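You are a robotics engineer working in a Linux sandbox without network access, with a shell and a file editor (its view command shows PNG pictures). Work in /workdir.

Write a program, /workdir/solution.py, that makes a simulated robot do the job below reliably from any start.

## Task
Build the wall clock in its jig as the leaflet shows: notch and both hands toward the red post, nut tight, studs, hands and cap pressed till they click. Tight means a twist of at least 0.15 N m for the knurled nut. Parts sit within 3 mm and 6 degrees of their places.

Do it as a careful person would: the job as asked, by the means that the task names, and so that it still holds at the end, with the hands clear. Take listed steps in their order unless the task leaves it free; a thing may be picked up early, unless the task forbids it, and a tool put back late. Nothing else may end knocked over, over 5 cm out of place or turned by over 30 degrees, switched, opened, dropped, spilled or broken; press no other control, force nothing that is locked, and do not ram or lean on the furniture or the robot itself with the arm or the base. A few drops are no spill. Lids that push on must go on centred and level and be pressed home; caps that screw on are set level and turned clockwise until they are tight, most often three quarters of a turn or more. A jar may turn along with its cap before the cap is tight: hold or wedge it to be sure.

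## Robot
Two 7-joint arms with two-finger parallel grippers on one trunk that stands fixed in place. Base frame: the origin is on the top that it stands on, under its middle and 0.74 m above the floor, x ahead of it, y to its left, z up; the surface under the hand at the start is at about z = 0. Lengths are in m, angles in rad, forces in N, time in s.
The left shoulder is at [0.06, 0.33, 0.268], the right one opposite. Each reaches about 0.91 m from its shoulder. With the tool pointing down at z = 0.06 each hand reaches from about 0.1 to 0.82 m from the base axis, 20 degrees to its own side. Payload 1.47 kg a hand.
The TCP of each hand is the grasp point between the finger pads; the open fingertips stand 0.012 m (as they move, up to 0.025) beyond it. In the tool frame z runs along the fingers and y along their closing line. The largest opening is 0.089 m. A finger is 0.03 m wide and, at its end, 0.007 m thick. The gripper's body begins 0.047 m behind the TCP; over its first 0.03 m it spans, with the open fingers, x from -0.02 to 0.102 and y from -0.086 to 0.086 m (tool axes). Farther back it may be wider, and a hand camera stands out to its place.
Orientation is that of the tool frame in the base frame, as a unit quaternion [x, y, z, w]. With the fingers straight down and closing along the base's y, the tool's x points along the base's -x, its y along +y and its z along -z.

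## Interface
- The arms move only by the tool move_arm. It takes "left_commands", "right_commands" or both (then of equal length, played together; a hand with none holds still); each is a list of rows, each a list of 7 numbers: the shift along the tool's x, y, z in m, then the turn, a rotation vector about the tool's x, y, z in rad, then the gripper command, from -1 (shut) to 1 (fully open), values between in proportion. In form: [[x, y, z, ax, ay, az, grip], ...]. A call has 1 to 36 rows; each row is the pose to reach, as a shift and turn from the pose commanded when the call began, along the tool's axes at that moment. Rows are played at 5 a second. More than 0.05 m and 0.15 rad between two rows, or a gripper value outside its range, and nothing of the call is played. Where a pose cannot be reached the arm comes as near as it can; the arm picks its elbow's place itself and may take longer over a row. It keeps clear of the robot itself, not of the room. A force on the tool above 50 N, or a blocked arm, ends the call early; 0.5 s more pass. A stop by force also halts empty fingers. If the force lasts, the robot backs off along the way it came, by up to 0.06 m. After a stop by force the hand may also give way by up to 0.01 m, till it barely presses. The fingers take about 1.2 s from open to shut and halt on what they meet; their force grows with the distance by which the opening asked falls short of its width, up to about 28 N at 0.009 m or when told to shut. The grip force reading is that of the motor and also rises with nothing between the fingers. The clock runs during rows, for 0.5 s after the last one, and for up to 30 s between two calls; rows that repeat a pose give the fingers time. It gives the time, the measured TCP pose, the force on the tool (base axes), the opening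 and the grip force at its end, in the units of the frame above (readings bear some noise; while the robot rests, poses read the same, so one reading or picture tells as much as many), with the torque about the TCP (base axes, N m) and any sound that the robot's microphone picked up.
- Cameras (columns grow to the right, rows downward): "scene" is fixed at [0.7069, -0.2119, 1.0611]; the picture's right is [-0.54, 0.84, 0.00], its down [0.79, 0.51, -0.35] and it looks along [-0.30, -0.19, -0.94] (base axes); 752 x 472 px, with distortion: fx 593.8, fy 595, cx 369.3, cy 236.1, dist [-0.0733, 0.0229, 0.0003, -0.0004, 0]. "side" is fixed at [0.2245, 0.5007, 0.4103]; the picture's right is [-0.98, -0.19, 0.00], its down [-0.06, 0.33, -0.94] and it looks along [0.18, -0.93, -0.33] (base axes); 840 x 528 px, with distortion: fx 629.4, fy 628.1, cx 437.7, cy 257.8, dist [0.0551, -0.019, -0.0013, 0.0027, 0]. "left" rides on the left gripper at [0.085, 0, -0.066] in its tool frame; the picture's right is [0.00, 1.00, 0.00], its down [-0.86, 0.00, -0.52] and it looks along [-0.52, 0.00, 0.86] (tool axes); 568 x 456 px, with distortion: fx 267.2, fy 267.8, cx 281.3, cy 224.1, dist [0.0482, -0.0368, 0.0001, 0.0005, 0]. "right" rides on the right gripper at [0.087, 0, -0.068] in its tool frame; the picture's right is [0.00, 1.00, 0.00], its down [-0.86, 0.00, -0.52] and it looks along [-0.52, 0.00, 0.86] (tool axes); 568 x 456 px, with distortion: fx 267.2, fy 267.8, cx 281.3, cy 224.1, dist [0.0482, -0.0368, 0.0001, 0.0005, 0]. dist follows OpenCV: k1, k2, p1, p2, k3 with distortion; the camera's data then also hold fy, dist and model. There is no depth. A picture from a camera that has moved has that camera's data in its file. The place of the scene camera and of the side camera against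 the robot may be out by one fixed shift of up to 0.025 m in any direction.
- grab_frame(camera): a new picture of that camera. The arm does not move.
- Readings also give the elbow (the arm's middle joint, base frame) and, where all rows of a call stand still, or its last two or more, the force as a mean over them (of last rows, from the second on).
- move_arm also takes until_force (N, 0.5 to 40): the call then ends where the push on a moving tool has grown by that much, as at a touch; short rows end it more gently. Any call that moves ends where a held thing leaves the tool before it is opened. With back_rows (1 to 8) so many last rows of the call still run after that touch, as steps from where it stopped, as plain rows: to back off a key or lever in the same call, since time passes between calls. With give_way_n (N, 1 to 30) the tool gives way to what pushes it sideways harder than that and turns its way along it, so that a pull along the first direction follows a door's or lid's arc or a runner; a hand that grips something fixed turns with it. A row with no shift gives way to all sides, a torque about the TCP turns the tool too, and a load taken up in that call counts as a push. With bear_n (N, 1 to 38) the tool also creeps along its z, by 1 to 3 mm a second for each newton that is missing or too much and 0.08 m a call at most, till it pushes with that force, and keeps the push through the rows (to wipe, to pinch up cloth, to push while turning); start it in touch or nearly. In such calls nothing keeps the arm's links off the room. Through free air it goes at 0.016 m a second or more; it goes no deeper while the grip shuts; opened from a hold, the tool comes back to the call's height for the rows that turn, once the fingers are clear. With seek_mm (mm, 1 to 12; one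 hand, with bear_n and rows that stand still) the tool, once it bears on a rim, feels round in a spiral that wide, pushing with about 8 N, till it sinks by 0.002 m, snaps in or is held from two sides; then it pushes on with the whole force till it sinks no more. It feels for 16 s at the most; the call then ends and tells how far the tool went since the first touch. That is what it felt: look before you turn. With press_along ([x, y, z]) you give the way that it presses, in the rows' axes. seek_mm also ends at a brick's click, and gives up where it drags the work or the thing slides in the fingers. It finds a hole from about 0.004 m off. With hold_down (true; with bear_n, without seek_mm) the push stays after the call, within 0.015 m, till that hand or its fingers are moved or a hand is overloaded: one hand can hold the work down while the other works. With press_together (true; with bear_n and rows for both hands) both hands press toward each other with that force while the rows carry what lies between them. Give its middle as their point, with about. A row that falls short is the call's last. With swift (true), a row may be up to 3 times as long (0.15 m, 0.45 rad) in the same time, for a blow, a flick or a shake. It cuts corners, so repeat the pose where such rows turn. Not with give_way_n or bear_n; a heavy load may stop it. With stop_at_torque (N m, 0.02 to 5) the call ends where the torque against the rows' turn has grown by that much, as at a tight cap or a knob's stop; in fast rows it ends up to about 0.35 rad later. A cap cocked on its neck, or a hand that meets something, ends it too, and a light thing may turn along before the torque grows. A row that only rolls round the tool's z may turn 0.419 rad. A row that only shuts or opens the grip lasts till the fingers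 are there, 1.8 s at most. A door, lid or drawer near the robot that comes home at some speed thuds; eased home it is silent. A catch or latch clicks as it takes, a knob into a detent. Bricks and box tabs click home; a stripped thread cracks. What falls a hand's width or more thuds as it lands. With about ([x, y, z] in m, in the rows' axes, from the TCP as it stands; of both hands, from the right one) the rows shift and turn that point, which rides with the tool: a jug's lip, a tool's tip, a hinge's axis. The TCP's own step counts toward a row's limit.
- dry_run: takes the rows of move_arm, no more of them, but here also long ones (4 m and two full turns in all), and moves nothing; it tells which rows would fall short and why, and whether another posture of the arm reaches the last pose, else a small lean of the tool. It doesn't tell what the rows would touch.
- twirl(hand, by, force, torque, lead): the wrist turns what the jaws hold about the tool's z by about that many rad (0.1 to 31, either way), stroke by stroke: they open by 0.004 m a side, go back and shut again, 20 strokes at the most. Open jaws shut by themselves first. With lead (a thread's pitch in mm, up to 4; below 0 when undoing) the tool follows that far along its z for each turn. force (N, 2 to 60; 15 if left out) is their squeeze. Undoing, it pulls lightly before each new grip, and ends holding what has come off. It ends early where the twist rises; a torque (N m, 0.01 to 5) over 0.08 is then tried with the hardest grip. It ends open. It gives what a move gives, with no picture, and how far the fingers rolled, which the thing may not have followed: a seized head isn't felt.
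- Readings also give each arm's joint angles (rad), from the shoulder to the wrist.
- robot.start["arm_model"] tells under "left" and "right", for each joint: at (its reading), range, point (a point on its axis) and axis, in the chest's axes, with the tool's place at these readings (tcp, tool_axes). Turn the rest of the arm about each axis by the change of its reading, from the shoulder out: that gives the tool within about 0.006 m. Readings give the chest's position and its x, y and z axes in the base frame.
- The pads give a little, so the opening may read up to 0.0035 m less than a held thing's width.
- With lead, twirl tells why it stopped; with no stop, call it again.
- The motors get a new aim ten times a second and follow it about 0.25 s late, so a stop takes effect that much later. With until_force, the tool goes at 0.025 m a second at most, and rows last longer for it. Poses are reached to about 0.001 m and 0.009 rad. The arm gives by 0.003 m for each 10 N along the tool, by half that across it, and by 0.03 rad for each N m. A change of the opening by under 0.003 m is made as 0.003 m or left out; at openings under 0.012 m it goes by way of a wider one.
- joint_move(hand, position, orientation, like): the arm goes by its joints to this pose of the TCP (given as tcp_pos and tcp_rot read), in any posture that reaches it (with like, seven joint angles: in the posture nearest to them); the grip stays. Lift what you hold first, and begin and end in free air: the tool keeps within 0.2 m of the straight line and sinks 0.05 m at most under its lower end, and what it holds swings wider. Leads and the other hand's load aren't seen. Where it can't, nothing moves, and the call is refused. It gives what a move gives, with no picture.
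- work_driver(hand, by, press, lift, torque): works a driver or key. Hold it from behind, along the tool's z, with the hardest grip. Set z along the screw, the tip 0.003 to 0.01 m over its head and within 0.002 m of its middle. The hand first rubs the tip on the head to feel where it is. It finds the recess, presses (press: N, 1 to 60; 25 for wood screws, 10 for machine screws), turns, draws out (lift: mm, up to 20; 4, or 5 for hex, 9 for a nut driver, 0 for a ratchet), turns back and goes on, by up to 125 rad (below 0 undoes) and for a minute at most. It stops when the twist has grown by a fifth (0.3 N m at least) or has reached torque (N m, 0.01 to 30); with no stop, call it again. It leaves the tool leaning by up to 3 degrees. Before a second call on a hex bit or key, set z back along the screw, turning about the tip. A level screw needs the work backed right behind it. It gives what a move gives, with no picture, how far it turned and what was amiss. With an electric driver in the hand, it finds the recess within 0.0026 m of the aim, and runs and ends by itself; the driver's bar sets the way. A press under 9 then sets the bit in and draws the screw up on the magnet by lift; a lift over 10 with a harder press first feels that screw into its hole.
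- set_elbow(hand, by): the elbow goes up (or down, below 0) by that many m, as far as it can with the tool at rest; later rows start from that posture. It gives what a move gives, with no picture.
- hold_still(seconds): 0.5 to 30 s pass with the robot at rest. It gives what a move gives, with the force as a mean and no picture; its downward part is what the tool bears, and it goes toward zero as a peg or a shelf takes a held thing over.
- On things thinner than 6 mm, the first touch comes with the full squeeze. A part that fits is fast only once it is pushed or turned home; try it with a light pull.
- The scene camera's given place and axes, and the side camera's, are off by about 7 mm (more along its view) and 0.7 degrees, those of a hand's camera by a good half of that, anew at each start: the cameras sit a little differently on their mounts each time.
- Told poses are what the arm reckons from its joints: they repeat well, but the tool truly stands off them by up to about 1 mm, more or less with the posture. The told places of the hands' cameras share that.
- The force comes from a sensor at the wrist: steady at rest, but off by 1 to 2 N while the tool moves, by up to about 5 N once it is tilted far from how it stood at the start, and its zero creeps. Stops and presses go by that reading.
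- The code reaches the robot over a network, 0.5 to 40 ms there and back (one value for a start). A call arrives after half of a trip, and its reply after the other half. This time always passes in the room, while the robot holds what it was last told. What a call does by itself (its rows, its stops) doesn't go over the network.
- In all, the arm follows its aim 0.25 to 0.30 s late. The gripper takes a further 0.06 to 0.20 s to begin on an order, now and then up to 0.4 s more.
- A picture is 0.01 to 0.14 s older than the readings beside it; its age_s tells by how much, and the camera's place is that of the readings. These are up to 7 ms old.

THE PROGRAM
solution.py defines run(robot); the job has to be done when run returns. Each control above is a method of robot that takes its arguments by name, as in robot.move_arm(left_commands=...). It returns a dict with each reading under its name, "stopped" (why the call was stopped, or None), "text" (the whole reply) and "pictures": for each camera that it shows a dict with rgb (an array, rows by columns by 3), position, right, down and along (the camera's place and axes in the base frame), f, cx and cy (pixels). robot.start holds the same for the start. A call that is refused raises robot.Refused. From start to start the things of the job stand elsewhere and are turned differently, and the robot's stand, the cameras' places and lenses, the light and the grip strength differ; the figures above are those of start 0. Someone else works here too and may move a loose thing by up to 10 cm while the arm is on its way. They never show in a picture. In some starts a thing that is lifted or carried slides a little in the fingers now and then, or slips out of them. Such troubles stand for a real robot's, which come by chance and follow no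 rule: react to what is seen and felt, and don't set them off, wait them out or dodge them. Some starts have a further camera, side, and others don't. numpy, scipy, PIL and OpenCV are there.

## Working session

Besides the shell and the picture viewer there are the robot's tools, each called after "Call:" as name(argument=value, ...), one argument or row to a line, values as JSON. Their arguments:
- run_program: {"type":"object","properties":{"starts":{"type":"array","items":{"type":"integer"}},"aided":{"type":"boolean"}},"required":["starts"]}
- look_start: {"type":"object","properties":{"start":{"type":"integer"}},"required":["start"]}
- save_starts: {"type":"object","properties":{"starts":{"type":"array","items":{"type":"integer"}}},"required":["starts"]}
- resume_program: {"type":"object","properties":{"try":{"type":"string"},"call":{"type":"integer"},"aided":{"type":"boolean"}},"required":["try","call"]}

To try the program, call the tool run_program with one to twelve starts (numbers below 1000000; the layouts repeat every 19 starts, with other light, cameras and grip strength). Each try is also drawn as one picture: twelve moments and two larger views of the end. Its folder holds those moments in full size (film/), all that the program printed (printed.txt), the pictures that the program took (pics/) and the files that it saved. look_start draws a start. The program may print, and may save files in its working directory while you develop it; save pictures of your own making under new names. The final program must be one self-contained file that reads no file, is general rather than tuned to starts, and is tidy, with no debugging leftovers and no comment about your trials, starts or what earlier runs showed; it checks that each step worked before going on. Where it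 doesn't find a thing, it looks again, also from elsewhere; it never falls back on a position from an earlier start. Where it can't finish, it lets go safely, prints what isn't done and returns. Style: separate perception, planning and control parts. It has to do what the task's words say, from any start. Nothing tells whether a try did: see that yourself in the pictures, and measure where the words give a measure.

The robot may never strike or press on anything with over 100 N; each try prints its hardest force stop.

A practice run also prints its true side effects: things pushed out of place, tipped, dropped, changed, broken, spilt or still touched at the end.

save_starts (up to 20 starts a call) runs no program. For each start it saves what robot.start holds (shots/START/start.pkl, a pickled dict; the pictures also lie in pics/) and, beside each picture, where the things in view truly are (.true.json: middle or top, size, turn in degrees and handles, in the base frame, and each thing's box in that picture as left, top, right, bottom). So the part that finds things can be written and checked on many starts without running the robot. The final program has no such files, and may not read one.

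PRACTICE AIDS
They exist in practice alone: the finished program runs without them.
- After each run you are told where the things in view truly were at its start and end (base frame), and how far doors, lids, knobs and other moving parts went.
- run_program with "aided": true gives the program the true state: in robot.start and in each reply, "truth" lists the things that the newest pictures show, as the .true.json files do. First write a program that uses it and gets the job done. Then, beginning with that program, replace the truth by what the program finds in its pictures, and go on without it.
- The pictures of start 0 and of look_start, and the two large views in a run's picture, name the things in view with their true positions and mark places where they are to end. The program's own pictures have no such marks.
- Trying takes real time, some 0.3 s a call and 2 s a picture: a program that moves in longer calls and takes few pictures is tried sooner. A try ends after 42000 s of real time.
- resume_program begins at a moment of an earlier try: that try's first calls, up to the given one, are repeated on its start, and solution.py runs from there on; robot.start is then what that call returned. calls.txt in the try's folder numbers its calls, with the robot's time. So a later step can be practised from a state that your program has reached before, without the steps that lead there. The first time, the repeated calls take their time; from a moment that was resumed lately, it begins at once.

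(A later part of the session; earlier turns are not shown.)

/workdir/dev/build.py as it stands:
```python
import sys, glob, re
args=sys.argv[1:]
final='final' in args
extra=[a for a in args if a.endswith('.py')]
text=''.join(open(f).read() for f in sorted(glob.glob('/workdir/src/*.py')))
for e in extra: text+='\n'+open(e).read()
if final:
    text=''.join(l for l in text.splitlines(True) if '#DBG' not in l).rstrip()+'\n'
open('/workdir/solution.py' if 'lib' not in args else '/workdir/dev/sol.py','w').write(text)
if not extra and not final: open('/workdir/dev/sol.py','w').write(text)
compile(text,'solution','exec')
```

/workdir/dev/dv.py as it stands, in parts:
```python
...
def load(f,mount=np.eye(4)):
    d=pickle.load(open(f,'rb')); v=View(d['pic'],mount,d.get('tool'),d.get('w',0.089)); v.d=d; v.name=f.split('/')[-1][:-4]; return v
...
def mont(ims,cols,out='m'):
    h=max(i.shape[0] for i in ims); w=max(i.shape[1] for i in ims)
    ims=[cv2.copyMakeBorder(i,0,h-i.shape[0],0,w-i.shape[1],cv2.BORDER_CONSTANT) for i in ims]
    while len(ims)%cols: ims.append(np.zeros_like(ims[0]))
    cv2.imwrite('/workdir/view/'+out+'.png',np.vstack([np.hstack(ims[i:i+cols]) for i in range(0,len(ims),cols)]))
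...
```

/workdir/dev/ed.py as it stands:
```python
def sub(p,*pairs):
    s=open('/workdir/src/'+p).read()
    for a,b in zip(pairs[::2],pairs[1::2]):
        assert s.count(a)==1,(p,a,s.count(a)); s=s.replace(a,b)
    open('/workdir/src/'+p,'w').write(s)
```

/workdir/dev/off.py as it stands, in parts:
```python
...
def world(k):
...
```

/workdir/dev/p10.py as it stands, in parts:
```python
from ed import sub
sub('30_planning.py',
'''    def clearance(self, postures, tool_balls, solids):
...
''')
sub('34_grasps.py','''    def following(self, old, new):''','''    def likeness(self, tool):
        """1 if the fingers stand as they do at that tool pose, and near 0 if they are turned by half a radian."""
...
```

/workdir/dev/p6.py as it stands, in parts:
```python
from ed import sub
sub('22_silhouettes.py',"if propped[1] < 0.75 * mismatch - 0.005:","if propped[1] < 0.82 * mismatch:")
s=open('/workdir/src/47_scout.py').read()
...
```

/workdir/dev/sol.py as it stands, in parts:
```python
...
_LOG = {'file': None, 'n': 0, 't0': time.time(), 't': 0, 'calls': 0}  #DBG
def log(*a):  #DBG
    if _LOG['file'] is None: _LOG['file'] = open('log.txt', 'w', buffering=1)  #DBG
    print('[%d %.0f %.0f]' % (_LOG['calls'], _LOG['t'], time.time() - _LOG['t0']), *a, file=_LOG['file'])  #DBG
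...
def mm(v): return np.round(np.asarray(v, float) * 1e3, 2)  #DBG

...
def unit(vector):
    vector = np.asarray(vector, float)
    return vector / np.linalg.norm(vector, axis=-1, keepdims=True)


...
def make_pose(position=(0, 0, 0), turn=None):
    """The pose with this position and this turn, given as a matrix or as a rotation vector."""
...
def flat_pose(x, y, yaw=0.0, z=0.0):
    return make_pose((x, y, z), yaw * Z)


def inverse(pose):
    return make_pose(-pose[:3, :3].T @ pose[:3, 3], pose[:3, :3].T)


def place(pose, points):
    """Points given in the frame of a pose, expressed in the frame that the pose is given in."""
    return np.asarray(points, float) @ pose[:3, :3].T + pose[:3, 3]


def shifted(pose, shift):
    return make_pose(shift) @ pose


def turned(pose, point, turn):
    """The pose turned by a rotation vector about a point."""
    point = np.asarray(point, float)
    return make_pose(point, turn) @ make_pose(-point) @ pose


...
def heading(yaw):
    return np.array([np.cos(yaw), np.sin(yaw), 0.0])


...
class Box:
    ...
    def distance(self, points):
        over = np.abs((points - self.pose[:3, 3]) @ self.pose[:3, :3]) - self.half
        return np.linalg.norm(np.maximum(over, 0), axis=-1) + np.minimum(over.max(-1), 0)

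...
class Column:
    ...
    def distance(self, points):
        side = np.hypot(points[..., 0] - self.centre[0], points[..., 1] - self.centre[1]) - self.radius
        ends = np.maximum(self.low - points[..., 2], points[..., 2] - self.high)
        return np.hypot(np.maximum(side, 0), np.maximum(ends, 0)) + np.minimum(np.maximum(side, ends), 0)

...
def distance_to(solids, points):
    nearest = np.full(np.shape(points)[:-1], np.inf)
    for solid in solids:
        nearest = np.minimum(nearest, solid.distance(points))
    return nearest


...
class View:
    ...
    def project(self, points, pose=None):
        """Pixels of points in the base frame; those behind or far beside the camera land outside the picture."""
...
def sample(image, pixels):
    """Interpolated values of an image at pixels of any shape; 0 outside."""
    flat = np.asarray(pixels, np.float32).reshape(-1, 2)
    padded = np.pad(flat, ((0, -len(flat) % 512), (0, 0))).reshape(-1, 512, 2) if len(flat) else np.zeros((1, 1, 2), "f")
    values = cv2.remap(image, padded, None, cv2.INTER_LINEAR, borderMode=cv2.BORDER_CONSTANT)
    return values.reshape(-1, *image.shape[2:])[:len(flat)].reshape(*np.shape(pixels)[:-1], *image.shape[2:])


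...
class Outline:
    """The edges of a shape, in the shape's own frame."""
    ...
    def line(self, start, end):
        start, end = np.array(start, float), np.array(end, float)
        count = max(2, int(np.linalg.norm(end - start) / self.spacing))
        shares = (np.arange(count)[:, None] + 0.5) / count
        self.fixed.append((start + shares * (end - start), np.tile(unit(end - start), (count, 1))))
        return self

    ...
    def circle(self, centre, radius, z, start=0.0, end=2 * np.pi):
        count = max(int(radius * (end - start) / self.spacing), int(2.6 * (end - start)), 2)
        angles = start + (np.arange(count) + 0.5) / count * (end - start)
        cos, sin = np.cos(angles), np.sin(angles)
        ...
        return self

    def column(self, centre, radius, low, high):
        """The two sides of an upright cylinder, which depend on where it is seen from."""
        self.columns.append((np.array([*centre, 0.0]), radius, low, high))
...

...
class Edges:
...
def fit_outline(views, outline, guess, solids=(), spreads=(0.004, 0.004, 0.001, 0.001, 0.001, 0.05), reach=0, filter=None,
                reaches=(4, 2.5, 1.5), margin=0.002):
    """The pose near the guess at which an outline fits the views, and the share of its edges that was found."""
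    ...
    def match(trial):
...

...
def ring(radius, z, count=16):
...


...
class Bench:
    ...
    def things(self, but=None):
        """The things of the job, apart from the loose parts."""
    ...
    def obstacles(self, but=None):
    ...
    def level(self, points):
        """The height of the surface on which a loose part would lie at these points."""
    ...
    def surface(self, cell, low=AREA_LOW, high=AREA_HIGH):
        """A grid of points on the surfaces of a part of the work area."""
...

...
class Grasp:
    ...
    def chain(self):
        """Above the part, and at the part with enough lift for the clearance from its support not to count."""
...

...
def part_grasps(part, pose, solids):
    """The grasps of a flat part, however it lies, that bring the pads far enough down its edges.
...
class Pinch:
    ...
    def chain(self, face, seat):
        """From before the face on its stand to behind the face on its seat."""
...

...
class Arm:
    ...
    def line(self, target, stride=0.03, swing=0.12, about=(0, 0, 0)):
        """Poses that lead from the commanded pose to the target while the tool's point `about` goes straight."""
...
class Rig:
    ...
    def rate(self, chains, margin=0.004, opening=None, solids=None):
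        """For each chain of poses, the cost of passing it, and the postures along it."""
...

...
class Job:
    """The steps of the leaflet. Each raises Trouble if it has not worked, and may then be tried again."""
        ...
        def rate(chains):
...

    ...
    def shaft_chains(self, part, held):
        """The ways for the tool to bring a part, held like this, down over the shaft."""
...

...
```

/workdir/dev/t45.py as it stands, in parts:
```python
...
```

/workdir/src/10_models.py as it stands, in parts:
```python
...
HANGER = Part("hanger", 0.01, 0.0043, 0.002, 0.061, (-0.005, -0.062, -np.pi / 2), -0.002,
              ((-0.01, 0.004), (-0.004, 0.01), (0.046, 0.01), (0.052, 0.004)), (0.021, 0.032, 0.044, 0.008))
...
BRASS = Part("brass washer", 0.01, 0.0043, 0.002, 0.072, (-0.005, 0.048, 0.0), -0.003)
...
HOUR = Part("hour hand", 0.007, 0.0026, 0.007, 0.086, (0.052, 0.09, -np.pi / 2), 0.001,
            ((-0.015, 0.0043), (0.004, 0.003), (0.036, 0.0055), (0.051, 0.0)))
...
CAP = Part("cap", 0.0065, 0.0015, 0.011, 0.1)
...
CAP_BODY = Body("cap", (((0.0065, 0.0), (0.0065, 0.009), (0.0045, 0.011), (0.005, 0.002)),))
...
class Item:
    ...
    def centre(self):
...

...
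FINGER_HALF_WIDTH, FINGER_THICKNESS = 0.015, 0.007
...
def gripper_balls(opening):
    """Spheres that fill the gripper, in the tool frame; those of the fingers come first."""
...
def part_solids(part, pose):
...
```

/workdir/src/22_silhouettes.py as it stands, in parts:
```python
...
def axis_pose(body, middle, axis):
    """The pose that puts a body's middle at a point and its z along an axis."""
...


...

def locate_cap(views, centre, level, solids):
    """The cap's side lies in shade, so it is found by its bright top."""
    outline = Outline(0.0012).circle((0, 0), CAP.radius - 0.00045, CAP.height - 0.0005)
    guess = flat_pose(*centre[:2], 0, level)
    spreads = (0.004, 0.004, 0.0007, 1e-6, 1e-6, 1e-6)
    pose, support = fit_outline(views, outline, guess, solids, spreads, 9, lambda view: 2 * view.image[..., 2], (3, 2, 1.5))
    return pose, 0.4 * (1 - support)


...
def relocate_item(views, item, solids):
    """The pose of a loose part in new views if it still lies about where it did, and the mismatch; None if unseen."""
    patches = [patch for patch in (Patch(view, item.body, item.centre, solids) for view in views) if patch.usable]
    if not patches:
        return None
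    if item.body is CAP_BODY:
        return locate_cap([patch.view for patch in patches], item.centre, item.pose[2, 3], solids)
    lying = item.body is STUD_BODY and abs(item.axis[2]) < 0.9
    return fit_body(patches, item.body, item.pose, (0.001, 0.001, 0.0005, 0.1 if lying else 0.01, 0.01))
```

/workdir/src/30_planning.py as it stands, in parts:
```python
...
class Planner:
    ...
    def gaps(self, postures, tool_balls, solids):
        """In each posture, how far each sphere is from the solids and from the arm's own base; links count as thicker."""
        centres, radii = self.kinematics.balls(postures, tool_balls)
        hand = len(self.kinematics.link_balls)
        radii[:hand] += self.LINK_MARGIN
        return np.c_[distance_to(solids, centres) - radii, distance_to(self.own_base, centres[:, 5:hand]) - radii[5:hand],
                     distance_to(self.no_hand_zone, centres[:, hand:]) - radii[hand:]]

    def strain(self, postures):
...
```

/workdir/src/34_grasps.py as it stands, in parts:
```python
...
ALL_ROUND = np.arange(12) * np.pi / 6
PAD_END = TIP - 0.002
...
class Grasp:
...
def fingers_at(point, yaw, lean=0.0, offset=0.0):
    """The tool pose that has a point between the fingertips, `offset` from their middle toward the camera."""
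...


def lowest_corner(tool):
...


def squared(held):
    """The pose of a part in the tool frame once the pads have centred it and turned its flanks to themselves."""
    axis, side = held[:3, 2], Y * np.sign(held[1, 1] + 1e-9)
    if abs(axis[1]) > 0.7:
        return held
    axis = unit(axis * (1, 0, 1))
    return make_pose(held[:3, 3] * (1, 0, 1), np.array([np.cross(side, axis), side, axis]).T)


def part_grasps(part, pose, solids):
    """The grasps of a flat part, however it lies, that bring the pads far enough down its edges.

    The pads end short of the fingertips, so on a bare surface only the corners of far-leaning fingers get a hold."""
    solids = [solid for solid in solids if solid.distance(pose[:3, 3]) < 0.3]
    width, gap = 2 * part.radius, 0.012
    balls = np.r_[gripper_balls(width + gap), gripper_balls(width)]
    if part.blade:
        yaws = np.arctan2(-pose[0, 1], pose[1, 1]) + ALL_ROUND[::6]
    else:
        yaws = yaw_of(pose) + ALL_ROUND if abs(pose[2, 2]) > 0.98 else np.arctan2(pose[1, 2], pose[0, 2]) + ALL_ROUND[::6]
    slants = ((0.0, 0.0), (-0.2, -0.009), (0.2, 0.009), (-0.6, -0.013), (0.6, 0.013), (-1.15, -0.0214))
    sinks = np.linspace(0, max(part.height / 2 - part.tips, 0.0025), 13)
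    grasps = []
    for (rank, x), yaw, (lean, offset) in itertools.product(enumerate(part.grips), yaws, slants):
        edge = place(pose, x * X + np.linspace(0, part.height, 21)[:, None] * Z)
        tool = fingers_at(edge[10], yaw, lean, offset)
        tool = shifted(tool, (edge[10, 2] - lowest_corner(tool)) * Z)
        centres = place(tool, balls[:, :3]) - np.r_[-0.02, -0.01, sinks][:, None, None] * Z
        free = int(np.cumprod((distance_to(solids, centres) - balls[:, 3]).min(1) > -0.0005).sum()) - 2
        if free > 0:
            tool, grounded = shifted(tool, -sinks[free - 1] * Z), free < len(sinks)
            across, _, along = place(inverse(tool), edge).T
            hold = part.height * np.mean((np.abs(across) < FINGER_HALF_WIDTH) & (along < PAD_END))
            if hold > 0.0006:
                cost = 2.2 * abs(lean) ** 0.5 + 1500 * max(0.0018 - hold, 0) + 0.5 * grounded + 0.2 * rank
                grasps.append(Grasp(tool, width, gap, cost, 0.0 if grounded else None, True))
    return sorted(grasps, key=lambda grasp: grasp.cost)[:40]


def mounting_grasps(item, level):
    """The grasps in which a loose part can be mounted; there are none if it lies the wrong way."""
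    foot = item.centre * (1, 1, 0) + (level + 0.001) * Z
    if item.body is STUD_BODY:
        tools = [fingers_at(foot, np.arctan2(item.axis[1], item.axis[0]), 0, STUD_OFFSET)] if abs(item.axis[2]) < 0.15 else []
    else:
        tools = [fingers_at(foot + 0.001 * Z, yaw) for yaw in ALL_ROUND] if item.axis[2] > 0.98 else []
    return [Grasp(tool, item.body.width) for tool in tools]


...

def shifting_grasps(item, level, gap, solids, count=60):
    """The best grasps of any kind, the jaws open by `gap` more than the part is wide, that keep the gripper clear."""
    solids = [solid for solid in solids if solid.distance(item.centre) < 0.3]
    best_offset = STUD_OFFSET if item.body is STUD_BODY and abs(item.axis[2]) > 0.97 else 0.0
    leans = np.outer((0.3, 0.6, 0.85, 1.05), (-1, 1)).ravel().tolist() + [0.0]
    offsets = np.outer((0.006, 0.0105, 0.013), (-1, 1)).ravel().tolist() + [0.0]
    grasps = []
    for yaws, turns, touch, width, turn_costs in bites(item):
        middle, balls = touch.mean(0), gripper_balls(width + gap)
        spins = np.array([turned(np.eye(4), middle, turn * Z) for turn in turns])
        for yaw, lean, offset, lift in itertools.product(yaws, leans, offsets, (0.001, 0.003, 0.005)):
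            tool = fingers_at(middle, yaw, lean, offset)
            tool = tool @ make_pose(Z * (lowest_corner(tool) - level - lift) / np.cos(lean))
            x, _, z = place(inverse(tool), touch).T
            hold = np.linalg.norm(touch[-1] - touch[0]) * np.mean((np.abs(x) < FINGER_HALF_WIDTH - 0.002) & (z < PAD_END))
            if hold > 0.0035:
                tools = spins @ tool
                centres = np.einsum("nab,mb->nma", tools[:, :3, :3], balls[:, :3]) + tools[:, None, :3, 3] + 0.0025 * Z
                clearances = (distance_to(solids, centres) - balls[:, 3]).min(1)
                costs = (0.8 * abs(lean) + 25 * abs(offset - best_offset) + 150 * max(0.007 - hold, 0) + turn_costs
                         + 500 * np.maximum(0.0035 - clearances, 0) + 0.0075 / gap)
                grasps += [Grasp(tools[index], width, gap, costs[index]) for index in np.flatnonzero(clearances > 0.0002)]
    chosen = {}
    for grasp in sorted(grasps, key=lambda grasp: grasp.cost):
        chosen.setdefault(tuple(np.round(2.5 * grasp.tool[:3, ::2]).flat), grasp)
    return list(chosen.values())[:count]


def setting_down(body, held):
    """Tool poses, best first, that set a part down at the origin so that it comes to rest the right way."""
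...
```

View /workdir/view/out.png

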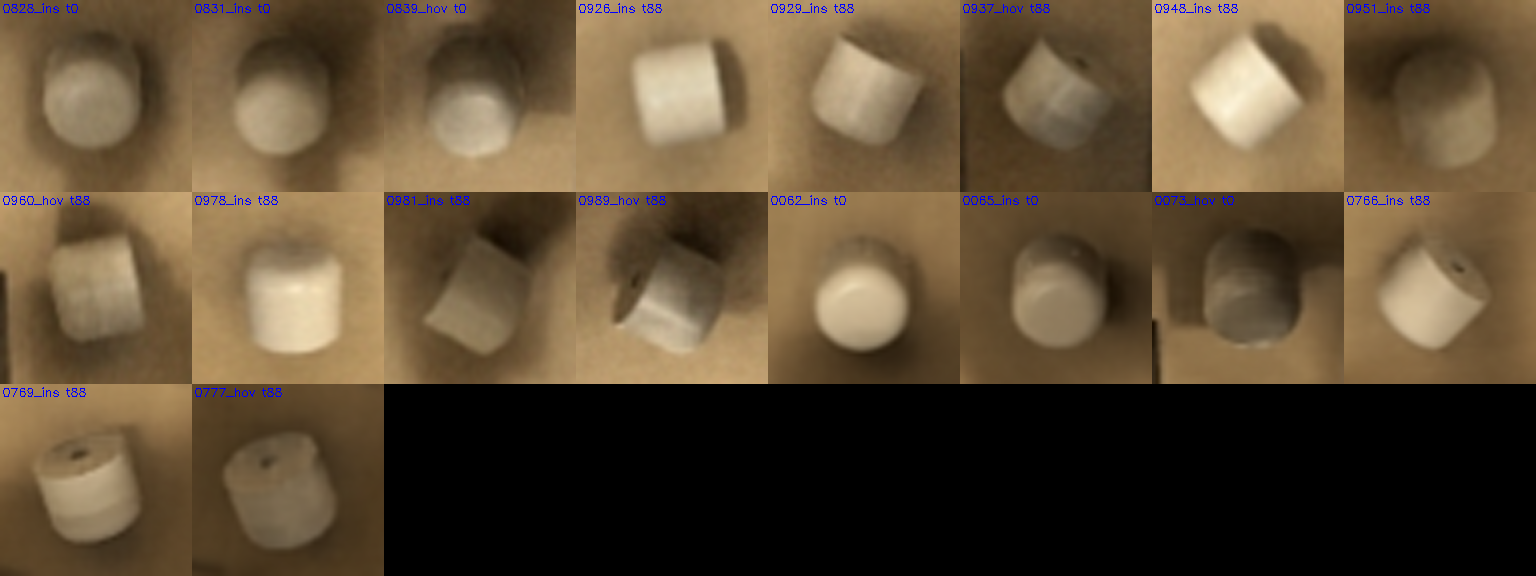

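```bash
cd /workdir/dev && cat > p11.py <<'EOF'
from ed import sub
sub('30_planning.py',
'''"""In each posture, how far each sphere is from the solids and from the arm's own base; links count as thicker."""''',
'''"""In each posture, the gap between each sphere and the solids, and last the least gap to the arm's own base."""''',
'''        return np.c_[distance_to(solids, centres) - radii, distance_to(self.own_base, centres[:, 5:hand]) - radii[5:hand],
                     distance_to(self.no_hand_zone, centres[:, hand:]) - radii[hand:]]
''','''        own = np.c_[distance_to(self.own_base, centres[:, 5:hand]), distance_to(self.no_hand_zone, centres[:, hand:])]
        return np.c_[distance_to(solids, centres) - radii, (own - radii[5:]).min(1)]
''')
EOF
python3 p11.py && cd .. && python3 dev/build.py lib && cd dev && sed -i 's/^route=P.path(q0,g\[.q.\],balls,sol_,False,False)/import time; t=time.time(); route=P.path(q0,g["q"],balls,sol_,False,False); print(route is None); route=route or P.path(q0,g["q"],balls,sol_,False,True); print(time.time()-t)/' t45.py && python3 t45.py 2>&1 | tail -32
```

```text
[-0.302  0.607 -0.3    2.459 -2.634 -1.011 -0.138] [-0.171 -0.342 -0.019  2.749  0.19   1.347  0.234]
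[ 0.1672  0.274  -0.7675  2.5201 -2.7116 -1.308  -0.0059]
True
0.2786550521850586
route [ 0.1672  0.274  -0.7675  2.5201 -2.7116 -1.308  -0.0059] [194.2 312.6 158. ]
route [ 0.1879  0.1295 -0.9006  2.3736 -2.202  -0.7689  0.0505] [420.62 414.75 141.52]
route [-0.171 -0.342 -0.019  2.749  0.19   1.347  0.234] [226.51 318.05 116.91]
stop [413.55 309.2  102.38] -0.004405760526070822 [[ 0.079  -0.919   0.3864]
 [-0.9282 -0.2091 -0.3076]
 [ 0.3635 -0.3344 -0.8695]]
[ 0.17  0.27 -0.77  2.52 -2.71 -1.31 -0.01] [194. 313. 158.] -20.3
[ 0.17  0.24 -0.8   2.48 -2.58 -1.17  0.01] [249. 322. 136.] 12.93
[ 0.18  0.2  -0.83  2.45 -2.46 -1.04  0.02] [308. 343. 126.] 24.3
[ 0.18  0.17 -0.87  2.41 -2.33 -0.9   0.04] [367. 374. 128.] 31.55
[ 0.19  0.13 -0.9   2.37 -2.2  -0.77  0.05] [421. 415. 142.] 64.02
[ 0.19  0.13 -0.9   2.37 -2.2  -0.77  0.05] [421. 415. 142.] 64.02
[ 0.1   0.01 -0.68  2.47 -1.6  -0.24  0.1 ] [517. 474. 161.] 112.4
[ 0.01 -0.11 -0.46  2.56 -1.01  0.29  0.14] [479. 524. 146.] 96.12
[-0.08 -0.22 -0.24  2.66 -0.41  0.82  0.19] [355. 471. 105.] 30.08
[-0.17 -0.34 -0.02  2.75  0.19  1.35  0.23] [227. 318. 117.] 38.45
```

```bash
cd /workdir/dev && cat > p12.py <<'EOF'
from ed import sub
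sub('22_silhouettes.py',
'''def locate_cap(views, centre, level, solids):
    """The cap's side lies in shade, so it is found by its bright top."""
    outline = Outline(0.0012).circle((0, 0), CAP.radius - 0.00045, CAP.height - 0.0005)
    guess = flat_pose(*centre[:2], 0, level)
    spreads = (0.004, 0.004, 0.0007, 1e-6, 1e-6, 1e-6)
    pose, support = fit_outline(views, outline, guess, solids, spreads, 9, lambda view: 2 * view.image[..., 2], (3, 2, 1.5))
    return pose, 0.4 * (1 - support)
''','''def fit_cap(views, guess, solids):
    """The cap's pose near the guess, and the mismatch. Its lower parts lie in shade, so only what faces up is fitted."""
    outline = Outline(0.0012)
    if abs(guess[2, 2]) > 0.7:
        outline.circle((0, 0), CAP.radius - 0.00045, CAP.height - 0.0005)
        guess, spreads = axis_pose(CAP_BODY, place(guess, CAP_BODY.middle), Z), (0.004, 0.004, 0.0007, 1e-6, 1e-6, 1e-6)
    else:
        outline.column((0, 0), CAP.radius - 0.0002, 0.001, CAP.height - 0.001)
        arch = [(CAP.radius - 0.0002) * heading(angle) for angle in np.pi + np.linspace(-1.0, 1.0, 6)]
        for start, end in zip(arch, arch[1:]):
            outline.line(start + 0.0004 * Z, end + 0.0004 * Z).line(end + (CAP.height - 0.0004) * Z, start + (CAP.height - 0.0004) * Z)
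        guess, spreads = axis_pose(CAP_BODY, place(guess, CAP_BODY.middle), guess[:3, 2]), (0.0007, 0.004, 0.004, 0.2, 1e-6, 1e-6)
    pose, support = fit_outline(views, outline, guess, solids, spreads, 9, lambda view: 2 * view.image[..., 2], (3, 2, 1.5))
    return pose, 0.4 * (1 - support)


def hole_sign(views, pose):
    """Above 0 as far as the views show the cap's hole at the foot of this pose, below 0 if at its top."""
    signs = [0.0]
    for view, (end, way) in itertools.product(views, ((0.0, -1), (CAP.height, 1))):
        face = pose @ make_pose(end * Z)
        if way * unit(view.eye - face[:3, 3]) @ pose[:3, 2] > 0.5:
            spot, around = (sample(view.image[..., 1], view.project(place(face, points)))
                            for points in ([(0, 0, 0), *ring(0.0006, 0), *ring(0.0012, 0)], ring(0.0032, 0)))
            signs.append(-way * (0.85 - spot.min() / (np.percentile(around, 25) + 1)))
    _LOG['signs'] = signs  #DBG
    return sum(signs)


def locate_cap(views, centre, level, solids):
    """The cap may stand on either end or lie on its side."""
    pose, mismatch = fit_cap(views, flat_pose(*centre[:2], 0, level), solids)
    _LOG['standing'] = mismatch  #DBG
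    if mismatch > 0.05 and len(views) > 1:
        middle = place(pose, CAP_BODY.middle) * (1, 1, 0) + (level + CAP.radius) * Z
        lying = min((fit_cap(views, axis_pose(CAP_BODY, middle, heading(turn)), solids) for turn in np.arange(10) * np.pi / 10),
                    key=lambda fit: fit[1])
        _LOG['lying'] = lying[1]  #DBG
        if lying[1] < mismatch - 0.01:
            pose, mismatch = lying
    return axis_pose(CAP_BODY, place(pose, CAP_BODY.middle), pose[:3, 2] * (-1 if hole_sign(views, pose) < 0 else 1)), mismatch
''',
'''        return locate_cap([patch.view for patch in patches], item.centre, item.pose[2, 3], solids)
''','''        pose, mismatch = fit_cap([patch.view for patch in patches], item.pose, solids)
        return axis_pose(CAP_BODY, place(pose, CAP_BODY.middle), pose[:3, 2] * np.sign(pose[:3, 2] @ item.axis)), mismatch
''')
EOF
python3 p12.py && cd .. && python3 dev/build.py lib && cd dev && cat > t48.py <<'EOF'
from dv import *
import re,time
for run in sorted(glob.glob('/workdir/runs/03[456]_start*')):
    calls=[int(m.group(1)) for l in open(run+'/log.txt') for m in [re.match(r'\[(\d+) .*\] inspect cap 2',l)] if m]
    fs=sorted(glob.glob(run+'/*_inspect.pkl'))
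    for c in calls:
        two=[f for f in fs if int(f.split('/')[-1][:4])<=c][-2:]
        ds=[pickle.load(open(f,'rb')) for f in two]; vs=[load(f,d['mount']) for f,d in zip(two,ds)]
        t=[t for d in ds for t in d['truth'] or [] if t['name']=='white cap']
        if not t: continue
        t=t[0]; cen=np.array(t['centre']); level=min((0,.01,.014),key=lambda l:abs(cen[2]-.006-l))
        if min(np.linalg.norm(cen-v.eye) for v in vs)>.22: continue
        sol._LOG.pop('lying',None); t0=time.time()
        p,m=locate_cap(vs,cen+(.001,-.001,0),level,[])
        print(run[-11:],c,'tilt',t['tilt'],'yaw',t['yaw'],'| st %.2f ly %.2f'%(sol._LOG['standing'],sol._LOG.get('lying',9)),'axis',p[:3,2].round(1),'%.0f'%np.degrees(np.arctan2(p[1,2],p[0,2])),'err',mm(place(p,CAP_BODY.middle)-cen).round(1),np.round(sol._LOG['signs'][1:],2),'%.1fs'%(time.time()-t0))
EOF
python3 t48.py
```

```text
034_start19 736 tilt 0 yaw 131.0 | st 0.01 ly 9.00 axis [ 0. -0.  1.] -10 err [-0.5  0.1 -0.3] [0.14 0.14] 0.0s
034_start19 767 tilt 0 yaw 48.0 | st 0.04 ly 9.00 axis [ 0. -0.  1.] -32 err [-0.6  0.4  0. ] [0.15 0.14] 0.0s
034_start20 133 tilt 0 yaw -92.0 | st 0.04 ly 9.00 axis [0. 0. 1.] 14 err [-0.6  0.2 -0.7] [0.14 0.16] 0.0s
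034_start20 860 tilt 0 yaw -122.0 | st 0.06 ly 0.16 axis [ 0. -0.  1.] -47 err [ 0.1  0.1 -0.4] [0.14 0.19] 0.1s
034_start23 893 tilt 0 yaw -157.0 | st 0.08 ly 0.14 axis [0. 0. 1.] 32 err [ 0.3 -0.2 -0.6] [0.13 0.23] 0.1s
035_start24 768 tilt 0 yaw 115.0 | st 0.05 ly 9.00 axis [ 0. -0.  1.] -6 err [-0.3 -0.6 -0.2] [0.15 0.14] 0.0s
035_start25 798 tilt 0 yaw 51.0 | st 0.10 ly 0.19 axis [-0.  0.  1.] 91 err [ 0.2  0.3 -0.5] [0.12 0.15] 0.1s
035_start25 827 tilt 0 yaw -24.0 | st 0.05 ly 0.16 axis [0. 0. 1.] 21 err [ 0.6 -0.3 -0.1] [0.19 0.15] 0.2s
035_start27 770 tilt 0 yaw -23.0 | st 0.06 ly 0.18 axis [-0. -0.  1.] -160 err [ 0.2  0.2 -0.2] [0.14 0.12] 0.2s
035_start28 899 tilt 0 yaw -77.0 | st 0.09 ly 0.18 axis [0. 0. 1.] 20 err [-0.5 -0.5 -0.5] [0.16 0.15] 0.1s
035_start29 126 tilt 0 yaw 41.0 | st 0.01 ly 9.00 axis [0. 0. 1.] 26 err [ 0.5  0.  -0.5] [0.14 0.15] 0.0s
035_start29 831 tilt 0 yaw 40.0 | st 0.06 ly 0.16 axis [ 0. -0.  1.] -53 err [ 0.9 -0.6 -0.5] [0.13 0.24] 0.1s
035_start29 929 tilt 88 yaw -171.0 | st 0.19 ly 0.01 axis [-0.2  1.   0. ] 101 err [ 0.4 -1.2  0.9] [] 0.2s
035_start29 951 tilt 88 yaw -170.0 | st 0.17 ly 0.09 axis [-0.2  1.  -0. ] 101 err [ 1.  -0.5  1.4] [0.2] 0.1s
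035_start29 981 tilt 88 yaw -180.0 | st 0.17 ly 0.10 axis [ 0.  1. -0.] 90 err [ 0.9 -0.6  1.4] [] 0.2s
036_start21 100 tilt 0 yaw 39.0 | st 0.08 ly 0.15 axis [-0. -0.  1.] -105 err [ 0.4  0.1 -0.3] [0.13 0.18] 0.2s
036_start21 892 tilt 0 yaw 16.0 | st 0.12 ly 0.17 axis [ 0. -0.  1.] -4 err [ 0.  -0.  -0.3] [0.12 0.16] 0.2s
036_start22 765 tilt 0 yaw 162.0 | st 0.05 ly 0.14 axis [0. 0. 1.] 45 err [ 0.2 -0.  -0.4] [0.15 0.13] 0.2s
036_start30 747 tilt 0 yaw 161.0 | st 0.10 ly 0.15 axis [0. 0. 1.] 62 err [ 0.5  0.6 -0.2] [0.13 0.15] 0.2s
036_start31 754 tilt 0 yaw -104.0 | st 0.01 ly 9.00 axis [ 0. -0.  1.] -8 err [-0.3  0.  -0.6] [0.15 0.15] 0.0s
036_start31 858 tilt 0 yaw -134.0 | st 0.00 ly 9.00 axis [0. 0. 1.] 26 err [-0.4  0.6 -0.4] [0.15 0.14] 0.0s
036_start31 954 tilt 0 yaw -135.0 | st 0.08 ly 0.16 axis [0. 0. 1.] 78 err [-0.9  0.6 -0.8] [0.14 0.15] 0.2s
036_start32 180 tilt 0 yaw -124.0 | st 0.10 ly 0.14 axis [0. 0. 1.] 11 err [-0.2 -0.2 -1.1] [0.13 0.18] 0.2s
036_start33 769 tilt 0 yaw 6.0 | st 0.08 ly 0.16 axis [0. 0. 1.] 10 err [ 1.   0.1 -0.1] [0.12 0.19] 0.2s
036_start34 166 tilt 0 yaw 179.0 | st 0.06 ly 0.19 axis [-0. -0.  1.] -174 err [ 0.1 -0.8  0.1] [0.14 0.21] 0.2s
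036_start34 835 tilt 0 yaw 164.0 | st 0.01 ly 9.00 axis [ 0. -0.  1.] -30 err [ 0.9 -0.1 -0.3] [0.18 0.16] 0.0s
036_start35 780 tilt 0 yaw -127.0 | st 0.03 ly 9.00 axis [0. 0. 1.] 71 err [-0.1 -0.2 -0.6] [0.15 0.14] 0.0s
036_start35 814 tilt 0 yaw -142.0 | st 0.06 ly 0.14 axis [0. 0. 1.] 18 err [ 0.   0.  -0.2] [0.21 0.16] 0.2s
036_start36 810 tilt 0 yaw 36.0 | st 0.05 ly 0.16 axis [0. 0. 1.] 81 err [ 0.2  0.8 -0.2] [0.13 0.16] 0.2s
036_start37 65 tilt 0 yaw 76.0 | st 0.06 ly 0.13 axis [ 0. -0.  1.] -45 err [-0.3  0.5 -0.1] [0.17 0.15] 0.2s
036_start37 769 tilt 88 yaw -100.0 | st 0.18 ly 0.06 axis [ 1.  -0.2  0. ] -10 err [0.4 0.9 2. ] [] 0.2s
036_start48 110 tilt 0 yaw 41.0 | st 0.00 ly 9.00 axis [0. 0. 1.] 29 err [0.8 1.1 0. ] [0.15 0.15] 0.0s
036_start48 901 tilt 0 yaw 41.0 | st 0.05 ly 0.15 axis [ 0. -0.  1.] -59 err [ 0.8  0.3 -0.1] [0.12 0.16] 0.2s
```

```bash
cd /workdir/dev && cat > t49.py <<'EOF'
from off import *
import time
rng=np.random.default_rng(0)
res={}
for k in (0,2,3,7,11,12,14,17):
    rig=world(k); b=rig.bench; job=Job(None); job.bench=b; job.rig=rig; job.arm=rig.arm; b.loose=[]
    for part in (HANGER,BRASS,HOUR):
        out=''
        for n in range(8):
            for _ in range(50):
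                s=rng.random(); c=(1-s)*b.waiting[part][:3,3]+s*b.jig[:3,3]+rng.normal(size=3)*.06
                pose=flat_pose(c[0],c[1],rng.random()*6.28); pts=place(pose,[(-.01,0,0),(.02,0,0),(.05 if part.blade else .01,0,0)]); lv=b.level(pts)
                pose[2,3]=lv[0]
                if np.ptp(lv)==0 and distance_to(b.obstacles(part)[1:],pts+(lv[0]+.006)*Z).min()>.004: break
            gs=part_grasps(part,pose,b.obstacles(part))
            if not gs: out+='n'; continue
            pick=rig.rate([g.chain() for g in gs],-.001,gs[0].width+gs[0].gap,b.obstacles(part))[0]
            later=np.array([min(rig.rate(job.shaft_chains(part,inverse(g.tool)@pose)[::3],0.0,g.width)[0]) if np.isfinite(p) else np.inf for g,p in zip(gs,pick)])
            out+='Y' if np.isfinite(pick+later).any() else 'p' if np.isfinite(pick).any() else 'x'
        res.setdefault(part.name,[]).append(out)
for n,v in res.items(): print(n,v)
EOF
time python3 t49.py
```

```text
hanger ['xnxYYYYY', 'pxnYpnxp', 'YxnYYxYn', 'YnYYYnnY', 'YYnnnYYY', 'nYnxYYYY', 'YYYnnYxY', 'YYYYYnYY']
brass washer ['nYYYnYYY', 'YnnxYYnY', 'YYYYxYYx', 'YYYnYnnn', 'nnYnnYnY', 'nYYnYYnY', 'YYxYYYYn', 'YYYYnYYY']
hour hand ['YYnnnYnY', 'nYnYnYnY', 'YYnnYnnY', 'nnYnnxnY', 'YYnYnYYY', 'nnYnYYnn', 'YnYYYYYn', 'nYYYnYnn']
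real	1m13.359s
user	1m12.951s
sys	0m0.098s
```

```bash
cd /workdir/dev && cat > t50.py <<'EOF'
from off import *
rng=np.random.default_rng(0)
rig=world(2); b=rig.bench; b.loose=[]
for part in (HANGER,BRASS,HOUR):
    im=np.full((520,420,3),255,np.uint8)
    def px(p): q=place(inverse(b.jig),p); return (int(210+q[0]*1000),int(100-q[1]*1000))
    g=b.surface(.002,(-.2,-.41),(.2,.1)); d=distance_to(b.obstacles(part)[1:],g+.004*Z)
    for p,dd in zip(g.reshape(-1,3),d.ravel()): cv2.circle(im,px(p),1,(90,90,90) if dd<0 else (220,220,220) if p[2]>0 else (255,255,255),-1)
    for n in range(45):
        for _ in range(50):
            s=rng.random(); c=(1-s)*b.waiting[part][:3,3]+s*b.jig[:3,3]+rng.normal(size=3)*.06
            pose=flat_pose(c[0],c[1],rng.random()*6.28); pts=place(pose,[(-.01,0,0),(.02,0,0),(.05 if part.blade else .01,0,0)]); lv=b.level(pts)
            pose[2,3]=lv[0]
            if np.ptp(lv)==0 and distance_to(b.obstacles(part)[1:],pts+(lv[0]+.006)*Z).min()>.004: break
        gs=part_grasps(part,pose,b.obstacles(part)); col=(0,160,0) if gs else (0,0,255)
        cv2.circle(im,px(pose[:3,3]),int(part.radius*1000),col,1)
        if part.blade: cv2.line(im,px(pose[:3,3]),px(pts[2]),col,1)
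    globals().setdefault('ims',[]).append(im)
mont(ims,3,'out')
EOF
python3 t50.py
```

```text
(no output)
```

View /workdir/view/out.png

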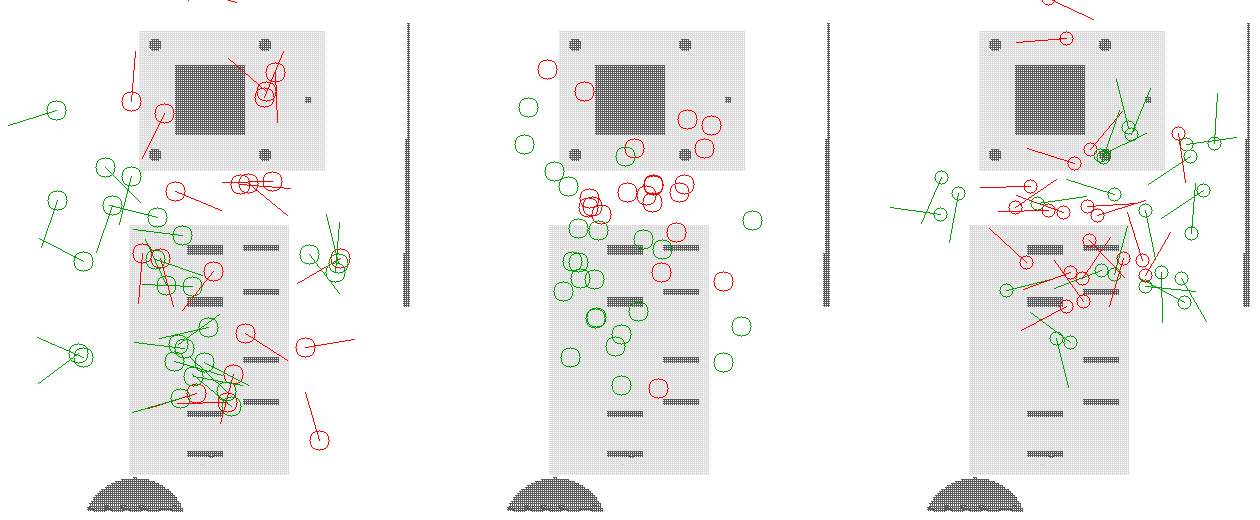

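```bash
cd /workdir/dev && cat > p13.py <<'EOF'
from ed import sub
s=open('/workdir/src/34_grasps.py').read()
a=s.index('def squared(held):'); b=s.index('def mounting_grasps(')
s=s[:a]+'''def squared(held):
    """The pose of a part in the tool frame once the pads have centred it and turned its flanks to themselves."""
    axis = held[:3, 2]
    if abs(axis[1]) > 0.7:
        return held
    return shifted(turned(held, held[:3, 3], np.cross(axis, unit(axis * (1, 0, 1)))), -held[1, 3] * Y)


def distinct(grasps, count):
    """The best grasps that differ clearly in how the hand is turned."""
    chosen = {}
    for grasp in sorted(grasps, key=lambda grasp: grasp.cost):
        chosen.setdefault(tuple(np.round(2.5 * grasp.tool[:3, ::2]).flat), grasp)
    return list(chosen.values())[:count]


def part_grasps(part, pose, solids, awkward=False):
    """The grasps of a flat part, however it lies, that bring the pads far enough down its edges.

    The pads end short of the fingertips, so on a bare surface only the corners of far-leaning fingers get a hold.
    For a part in an `awkward` place, more turns, offsets and openings of the hand are tried."""
    solids = [solid for solid in solids if solid.distance(pose[:3, 3]) < 0.2] + part_solids(part, pose)[1:] * (part is not HANGER)
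    slants = [(0.0, 0.0), (-0.2, -0.009), (0.2, 0.009), (-0.6, -0.013), (0.6, 0.013), (-1.15, -0.0214)]
    slants += [(0.0, -0.011), (0.0, 0.011), (-0.9, -0.0165)] * awkward
    turns = np.arange(24) * np.pi / 12 if awkward else ALL_ROUND
    if part is HANGER or (part.blade and not awkward):
        turns = ALL_ROUND[::6]
    along = np.arctan2(-pose[0, 1], pose[1, 1]) if part.blade else np.arctan2(pose[1, 2], pose[0, 2] + 1e-9)
    sinks = np.linspace(0, max(part.height / 2 - part.tips, 0.0025), 9)
    width, grasps = 2 * part.radius, []
    for gap in (0.012, 0.005)[:1 + awkward]:
        balls = np.r_[gripper_balls(width + gap), gripper_balls(width)[:56]]
        for (rank, x), turn, (lean, offset) in itertools.product(enumerate(part.grips), turns, slants):
            edge = place(pose, x * X + np.linspace(0, part.height, 21)[:, None] * Z)
            tool = fingers_at(edge[10], along + turn, lean, offset)
            tool = shifted(tool, (edge[10, 2] - lowest_corner(tool)) * Z)
            centres = place(tool, balls[:, :3]) - np.r_[-0.02, -0.01, sinks][:, None, None] * Z
            free = int(np.cumprod((distance_to(solids, centres) - balls[:, 3]).min(1) > -0.0005).sum()) - 2
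            if free <= 0:
                continue
            tool, grounded = shifted(tool, -sinks[free - 1] * Z), free < len(sinks)
            across, upward, ahead = place(inverse(tool), edge).T
            hold = part.height * np.mean((np.abs(across) < FINGER_HALF_WIDTH) & (ahead < PAD_END))
            if hold > 0.0006:
                cost = (2.2 * abs(lean) ** 0.5 + 1500 * max(0.0018 - hold, 0) + 0.5 * grounded + 0.2 * rank + 30 * abs(offset) * (lean == 0)
                        + 1.0 * (gap < 0.01) + 2.0 * abs(np.sin(turn)) * bool(part.blade) + 3 * abs(upward[-1] - upward[0]) / part.height)
                grasps.append(Grasp(tool, width, gap, cost, 0.0 if grounded else None, True))
    return distinct(grasps, 40)


'''+s[b:]
open('/workdir/src/34_grasps.py','w').write(s)
sub('34_grasps.py','''    chosen = {}
    for grasp in sorted(grasps, key=lambda grasp: grasp.cost):
        chosen.setdefault(tuple(np.round(2.5 * grasp.tool[:3, ::2]).flat), grasp)
    return list(chosen.values())[:count]


def setting_down''','''    return distinct(grasps, 60)


def setting_down''','def shifting_grasps(item, level, gap, solids, count=60):','def shifting_grasps(item, level, gap, solids):')
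EOF
python3 p13.py && cd .. && python3 dev/build.py lib && cd dev && python3 -c "
from off import *
print(gripper_balls(.02)[50:60])
rig=world(2); b=rig.bench
for p,pose in b.waiting.items():
    print(p.name,[(round(g.cost,1),round(float(np.arccos(-g.tool[2,2])),2),g.spare,round(1e3*(lowest_corner(g.tool)-pose[2,3]),1)) for g in part_grasps(p,pose,b.things(p))[:14]])
" && sed -i 's/part_grasps(part,pose,b.obstacles(part))/part_grasps(part,pose,b.obstacles(part),True)/' t49.py t50.py && sed -i 's/for k in (0,2,3,7,11,12,14,17)/for k in (0,2,3,7)/' t49.py && time python3 t49.py
```

```text
[[ 0.0033  0.016  -0.0109  0.006 ]
 [ 0.0099  0.016  -0.0109  0.006 ]
 [-0.0082  0.018  -0.0199  0.008 ]
 [-0.0027  0.018  -0.0199  0.008 ]
 [ 0.0027  0.018  -0.0199  0.008 ]
 [ 0.0082  0.018  -0.0199  0.008 ]
 [-0.006  -0.02   -0.0299  0.01  ]
 [-0.006  -0.0301 -0.0366  0.01  ]
 [-0.006  -0.0402 -0.0434  0.01  ]
 [-0.006  -0.0502 -0.0502  0.01  ]]
hanger [(np.float64(0.0), 0.0, None, np.float64(-2.0)), (np.float64(0.0), 0.0, None, np.float64(-2.0)), (np.float64(2.4), 1.15, None, np.float64(-2.0)), (np.float64(2.4), 1.15, None, np.float64(-2.0))]
rubber washer [(np.float64(0.0), 0.0, None, np.float64(-2.0)), (np.float64(0.0), 0.0, None, np.float64(-2.0)), (np.float64(0.0), 0.0, None, np.float64(-2.0)), (np.float64(0.0), 0.0, None, np.float64(-2.0)), (np.float64(1.9), 0.0, 0.0, np.float64(0.2)), (np.float64(1.9), 0.0, 0.0, np.float64(0.2)), (np.float64(1.9), 0.0, 0.0, np.float64(0.2)), (np.float64(1.9), 0.0, 0.0, np.float64(0.2)), (np.float64(1.9), 0.0, 0.0, np.float64(0.2)), (np.float64(1.9), 0.0, 0.0, np.float64(0.2)), (np.float64(1.9), 0.0, 0.0, np.float64(0.2)), (np.float64(1.9), 0.0, 0.0, np.float64(0.2)), (np.float64(2.3), 0.6, None, np.float64(-2.0)), (np.float64(2.3), 0.6, None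, np.float64(-2.0))]
brass washer [(np.float64(0.0), 0.0, None, np.float64(-3.0)), (np.float64(0.0), 0.0, None, np.float64(-3.0)), (np.float64(0.0), 0.0, None, np.float64(-3.0)), (np.float64(0.0), 0.0, None, np.float64(-3.0)), (np.float64(2.3), 0.6, None, np.float64(-3.0)), (np.float64(2.3), 0.6, None, np.float64(-3.0)), (np.float64(2.3), 0.6, None, np.float64(-3.0)), (np.float64(2.3), 0.6, None, np.float64(-3.0)), (np.float64(2.3), 0.6, None, np.float64(-3.0)), (np.float64(2.3), 0.6, None, np.float64(-3.0)), (np.float64(2.3), 0.6, None, np.float64(-3.0)), (np.float64(2.3), 0.6, None, np.float64(-3.0)), (np.float64(2.3), 0.6, None, np.float64(-3.0)), (np.float64(2.3), 0.6, None, np.float64(-3.0))]
hour hand [(np.float64(0.0), 0.0, None, np.float64(1.0)), (np.float64(0.0), 0.0, None, np.float64(1.0)), (np.float64(1.7), 0.6, None, np.float64(1.0)), (np.float64(1.7), 0.6, None, np.float64(1.0)), (np.float64(1.7), 0.6, None, np.float64(1.0)), (np.float64(2.4), 1.15, None, np.float64(1.0))]
minute hand [(np.float64(0.0), 0.0, None, np.float64(1.0)), (np.float64(0.0), 0.0, None, np.float64(1.0)), (np.float64(1.7), 0.6, None, np.float64(1.0)), (np.float64(1.7), 0.6, None, np.float64(1.0)), (np.float64(1.7), 0.6, None, np.float64(1.0)), (np.float64(1.7), 0.6, None, np.float64(1.0)), (np.float64(2.4), 1.15, None, np.float64(1.0)), (np.float64(2.4), 1.15, None, np.float64(1.0))]
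hanger ['YnxYYYYY', 'YpYYYpxp', 'YYnYYYYY', 'YnYYYYYY']
brass washer ['YYYYYYYY', 'YYYYYYYY', 'YYYYYYYY', 'YYYYYnnx']
hour hand ['YYYYYYYY', 'YYYYYYYY', 'YYYYYYYY', 'YYYYYYYY']
real	2m24.857s
user	2m23.691s
sys	0m0.602s
```

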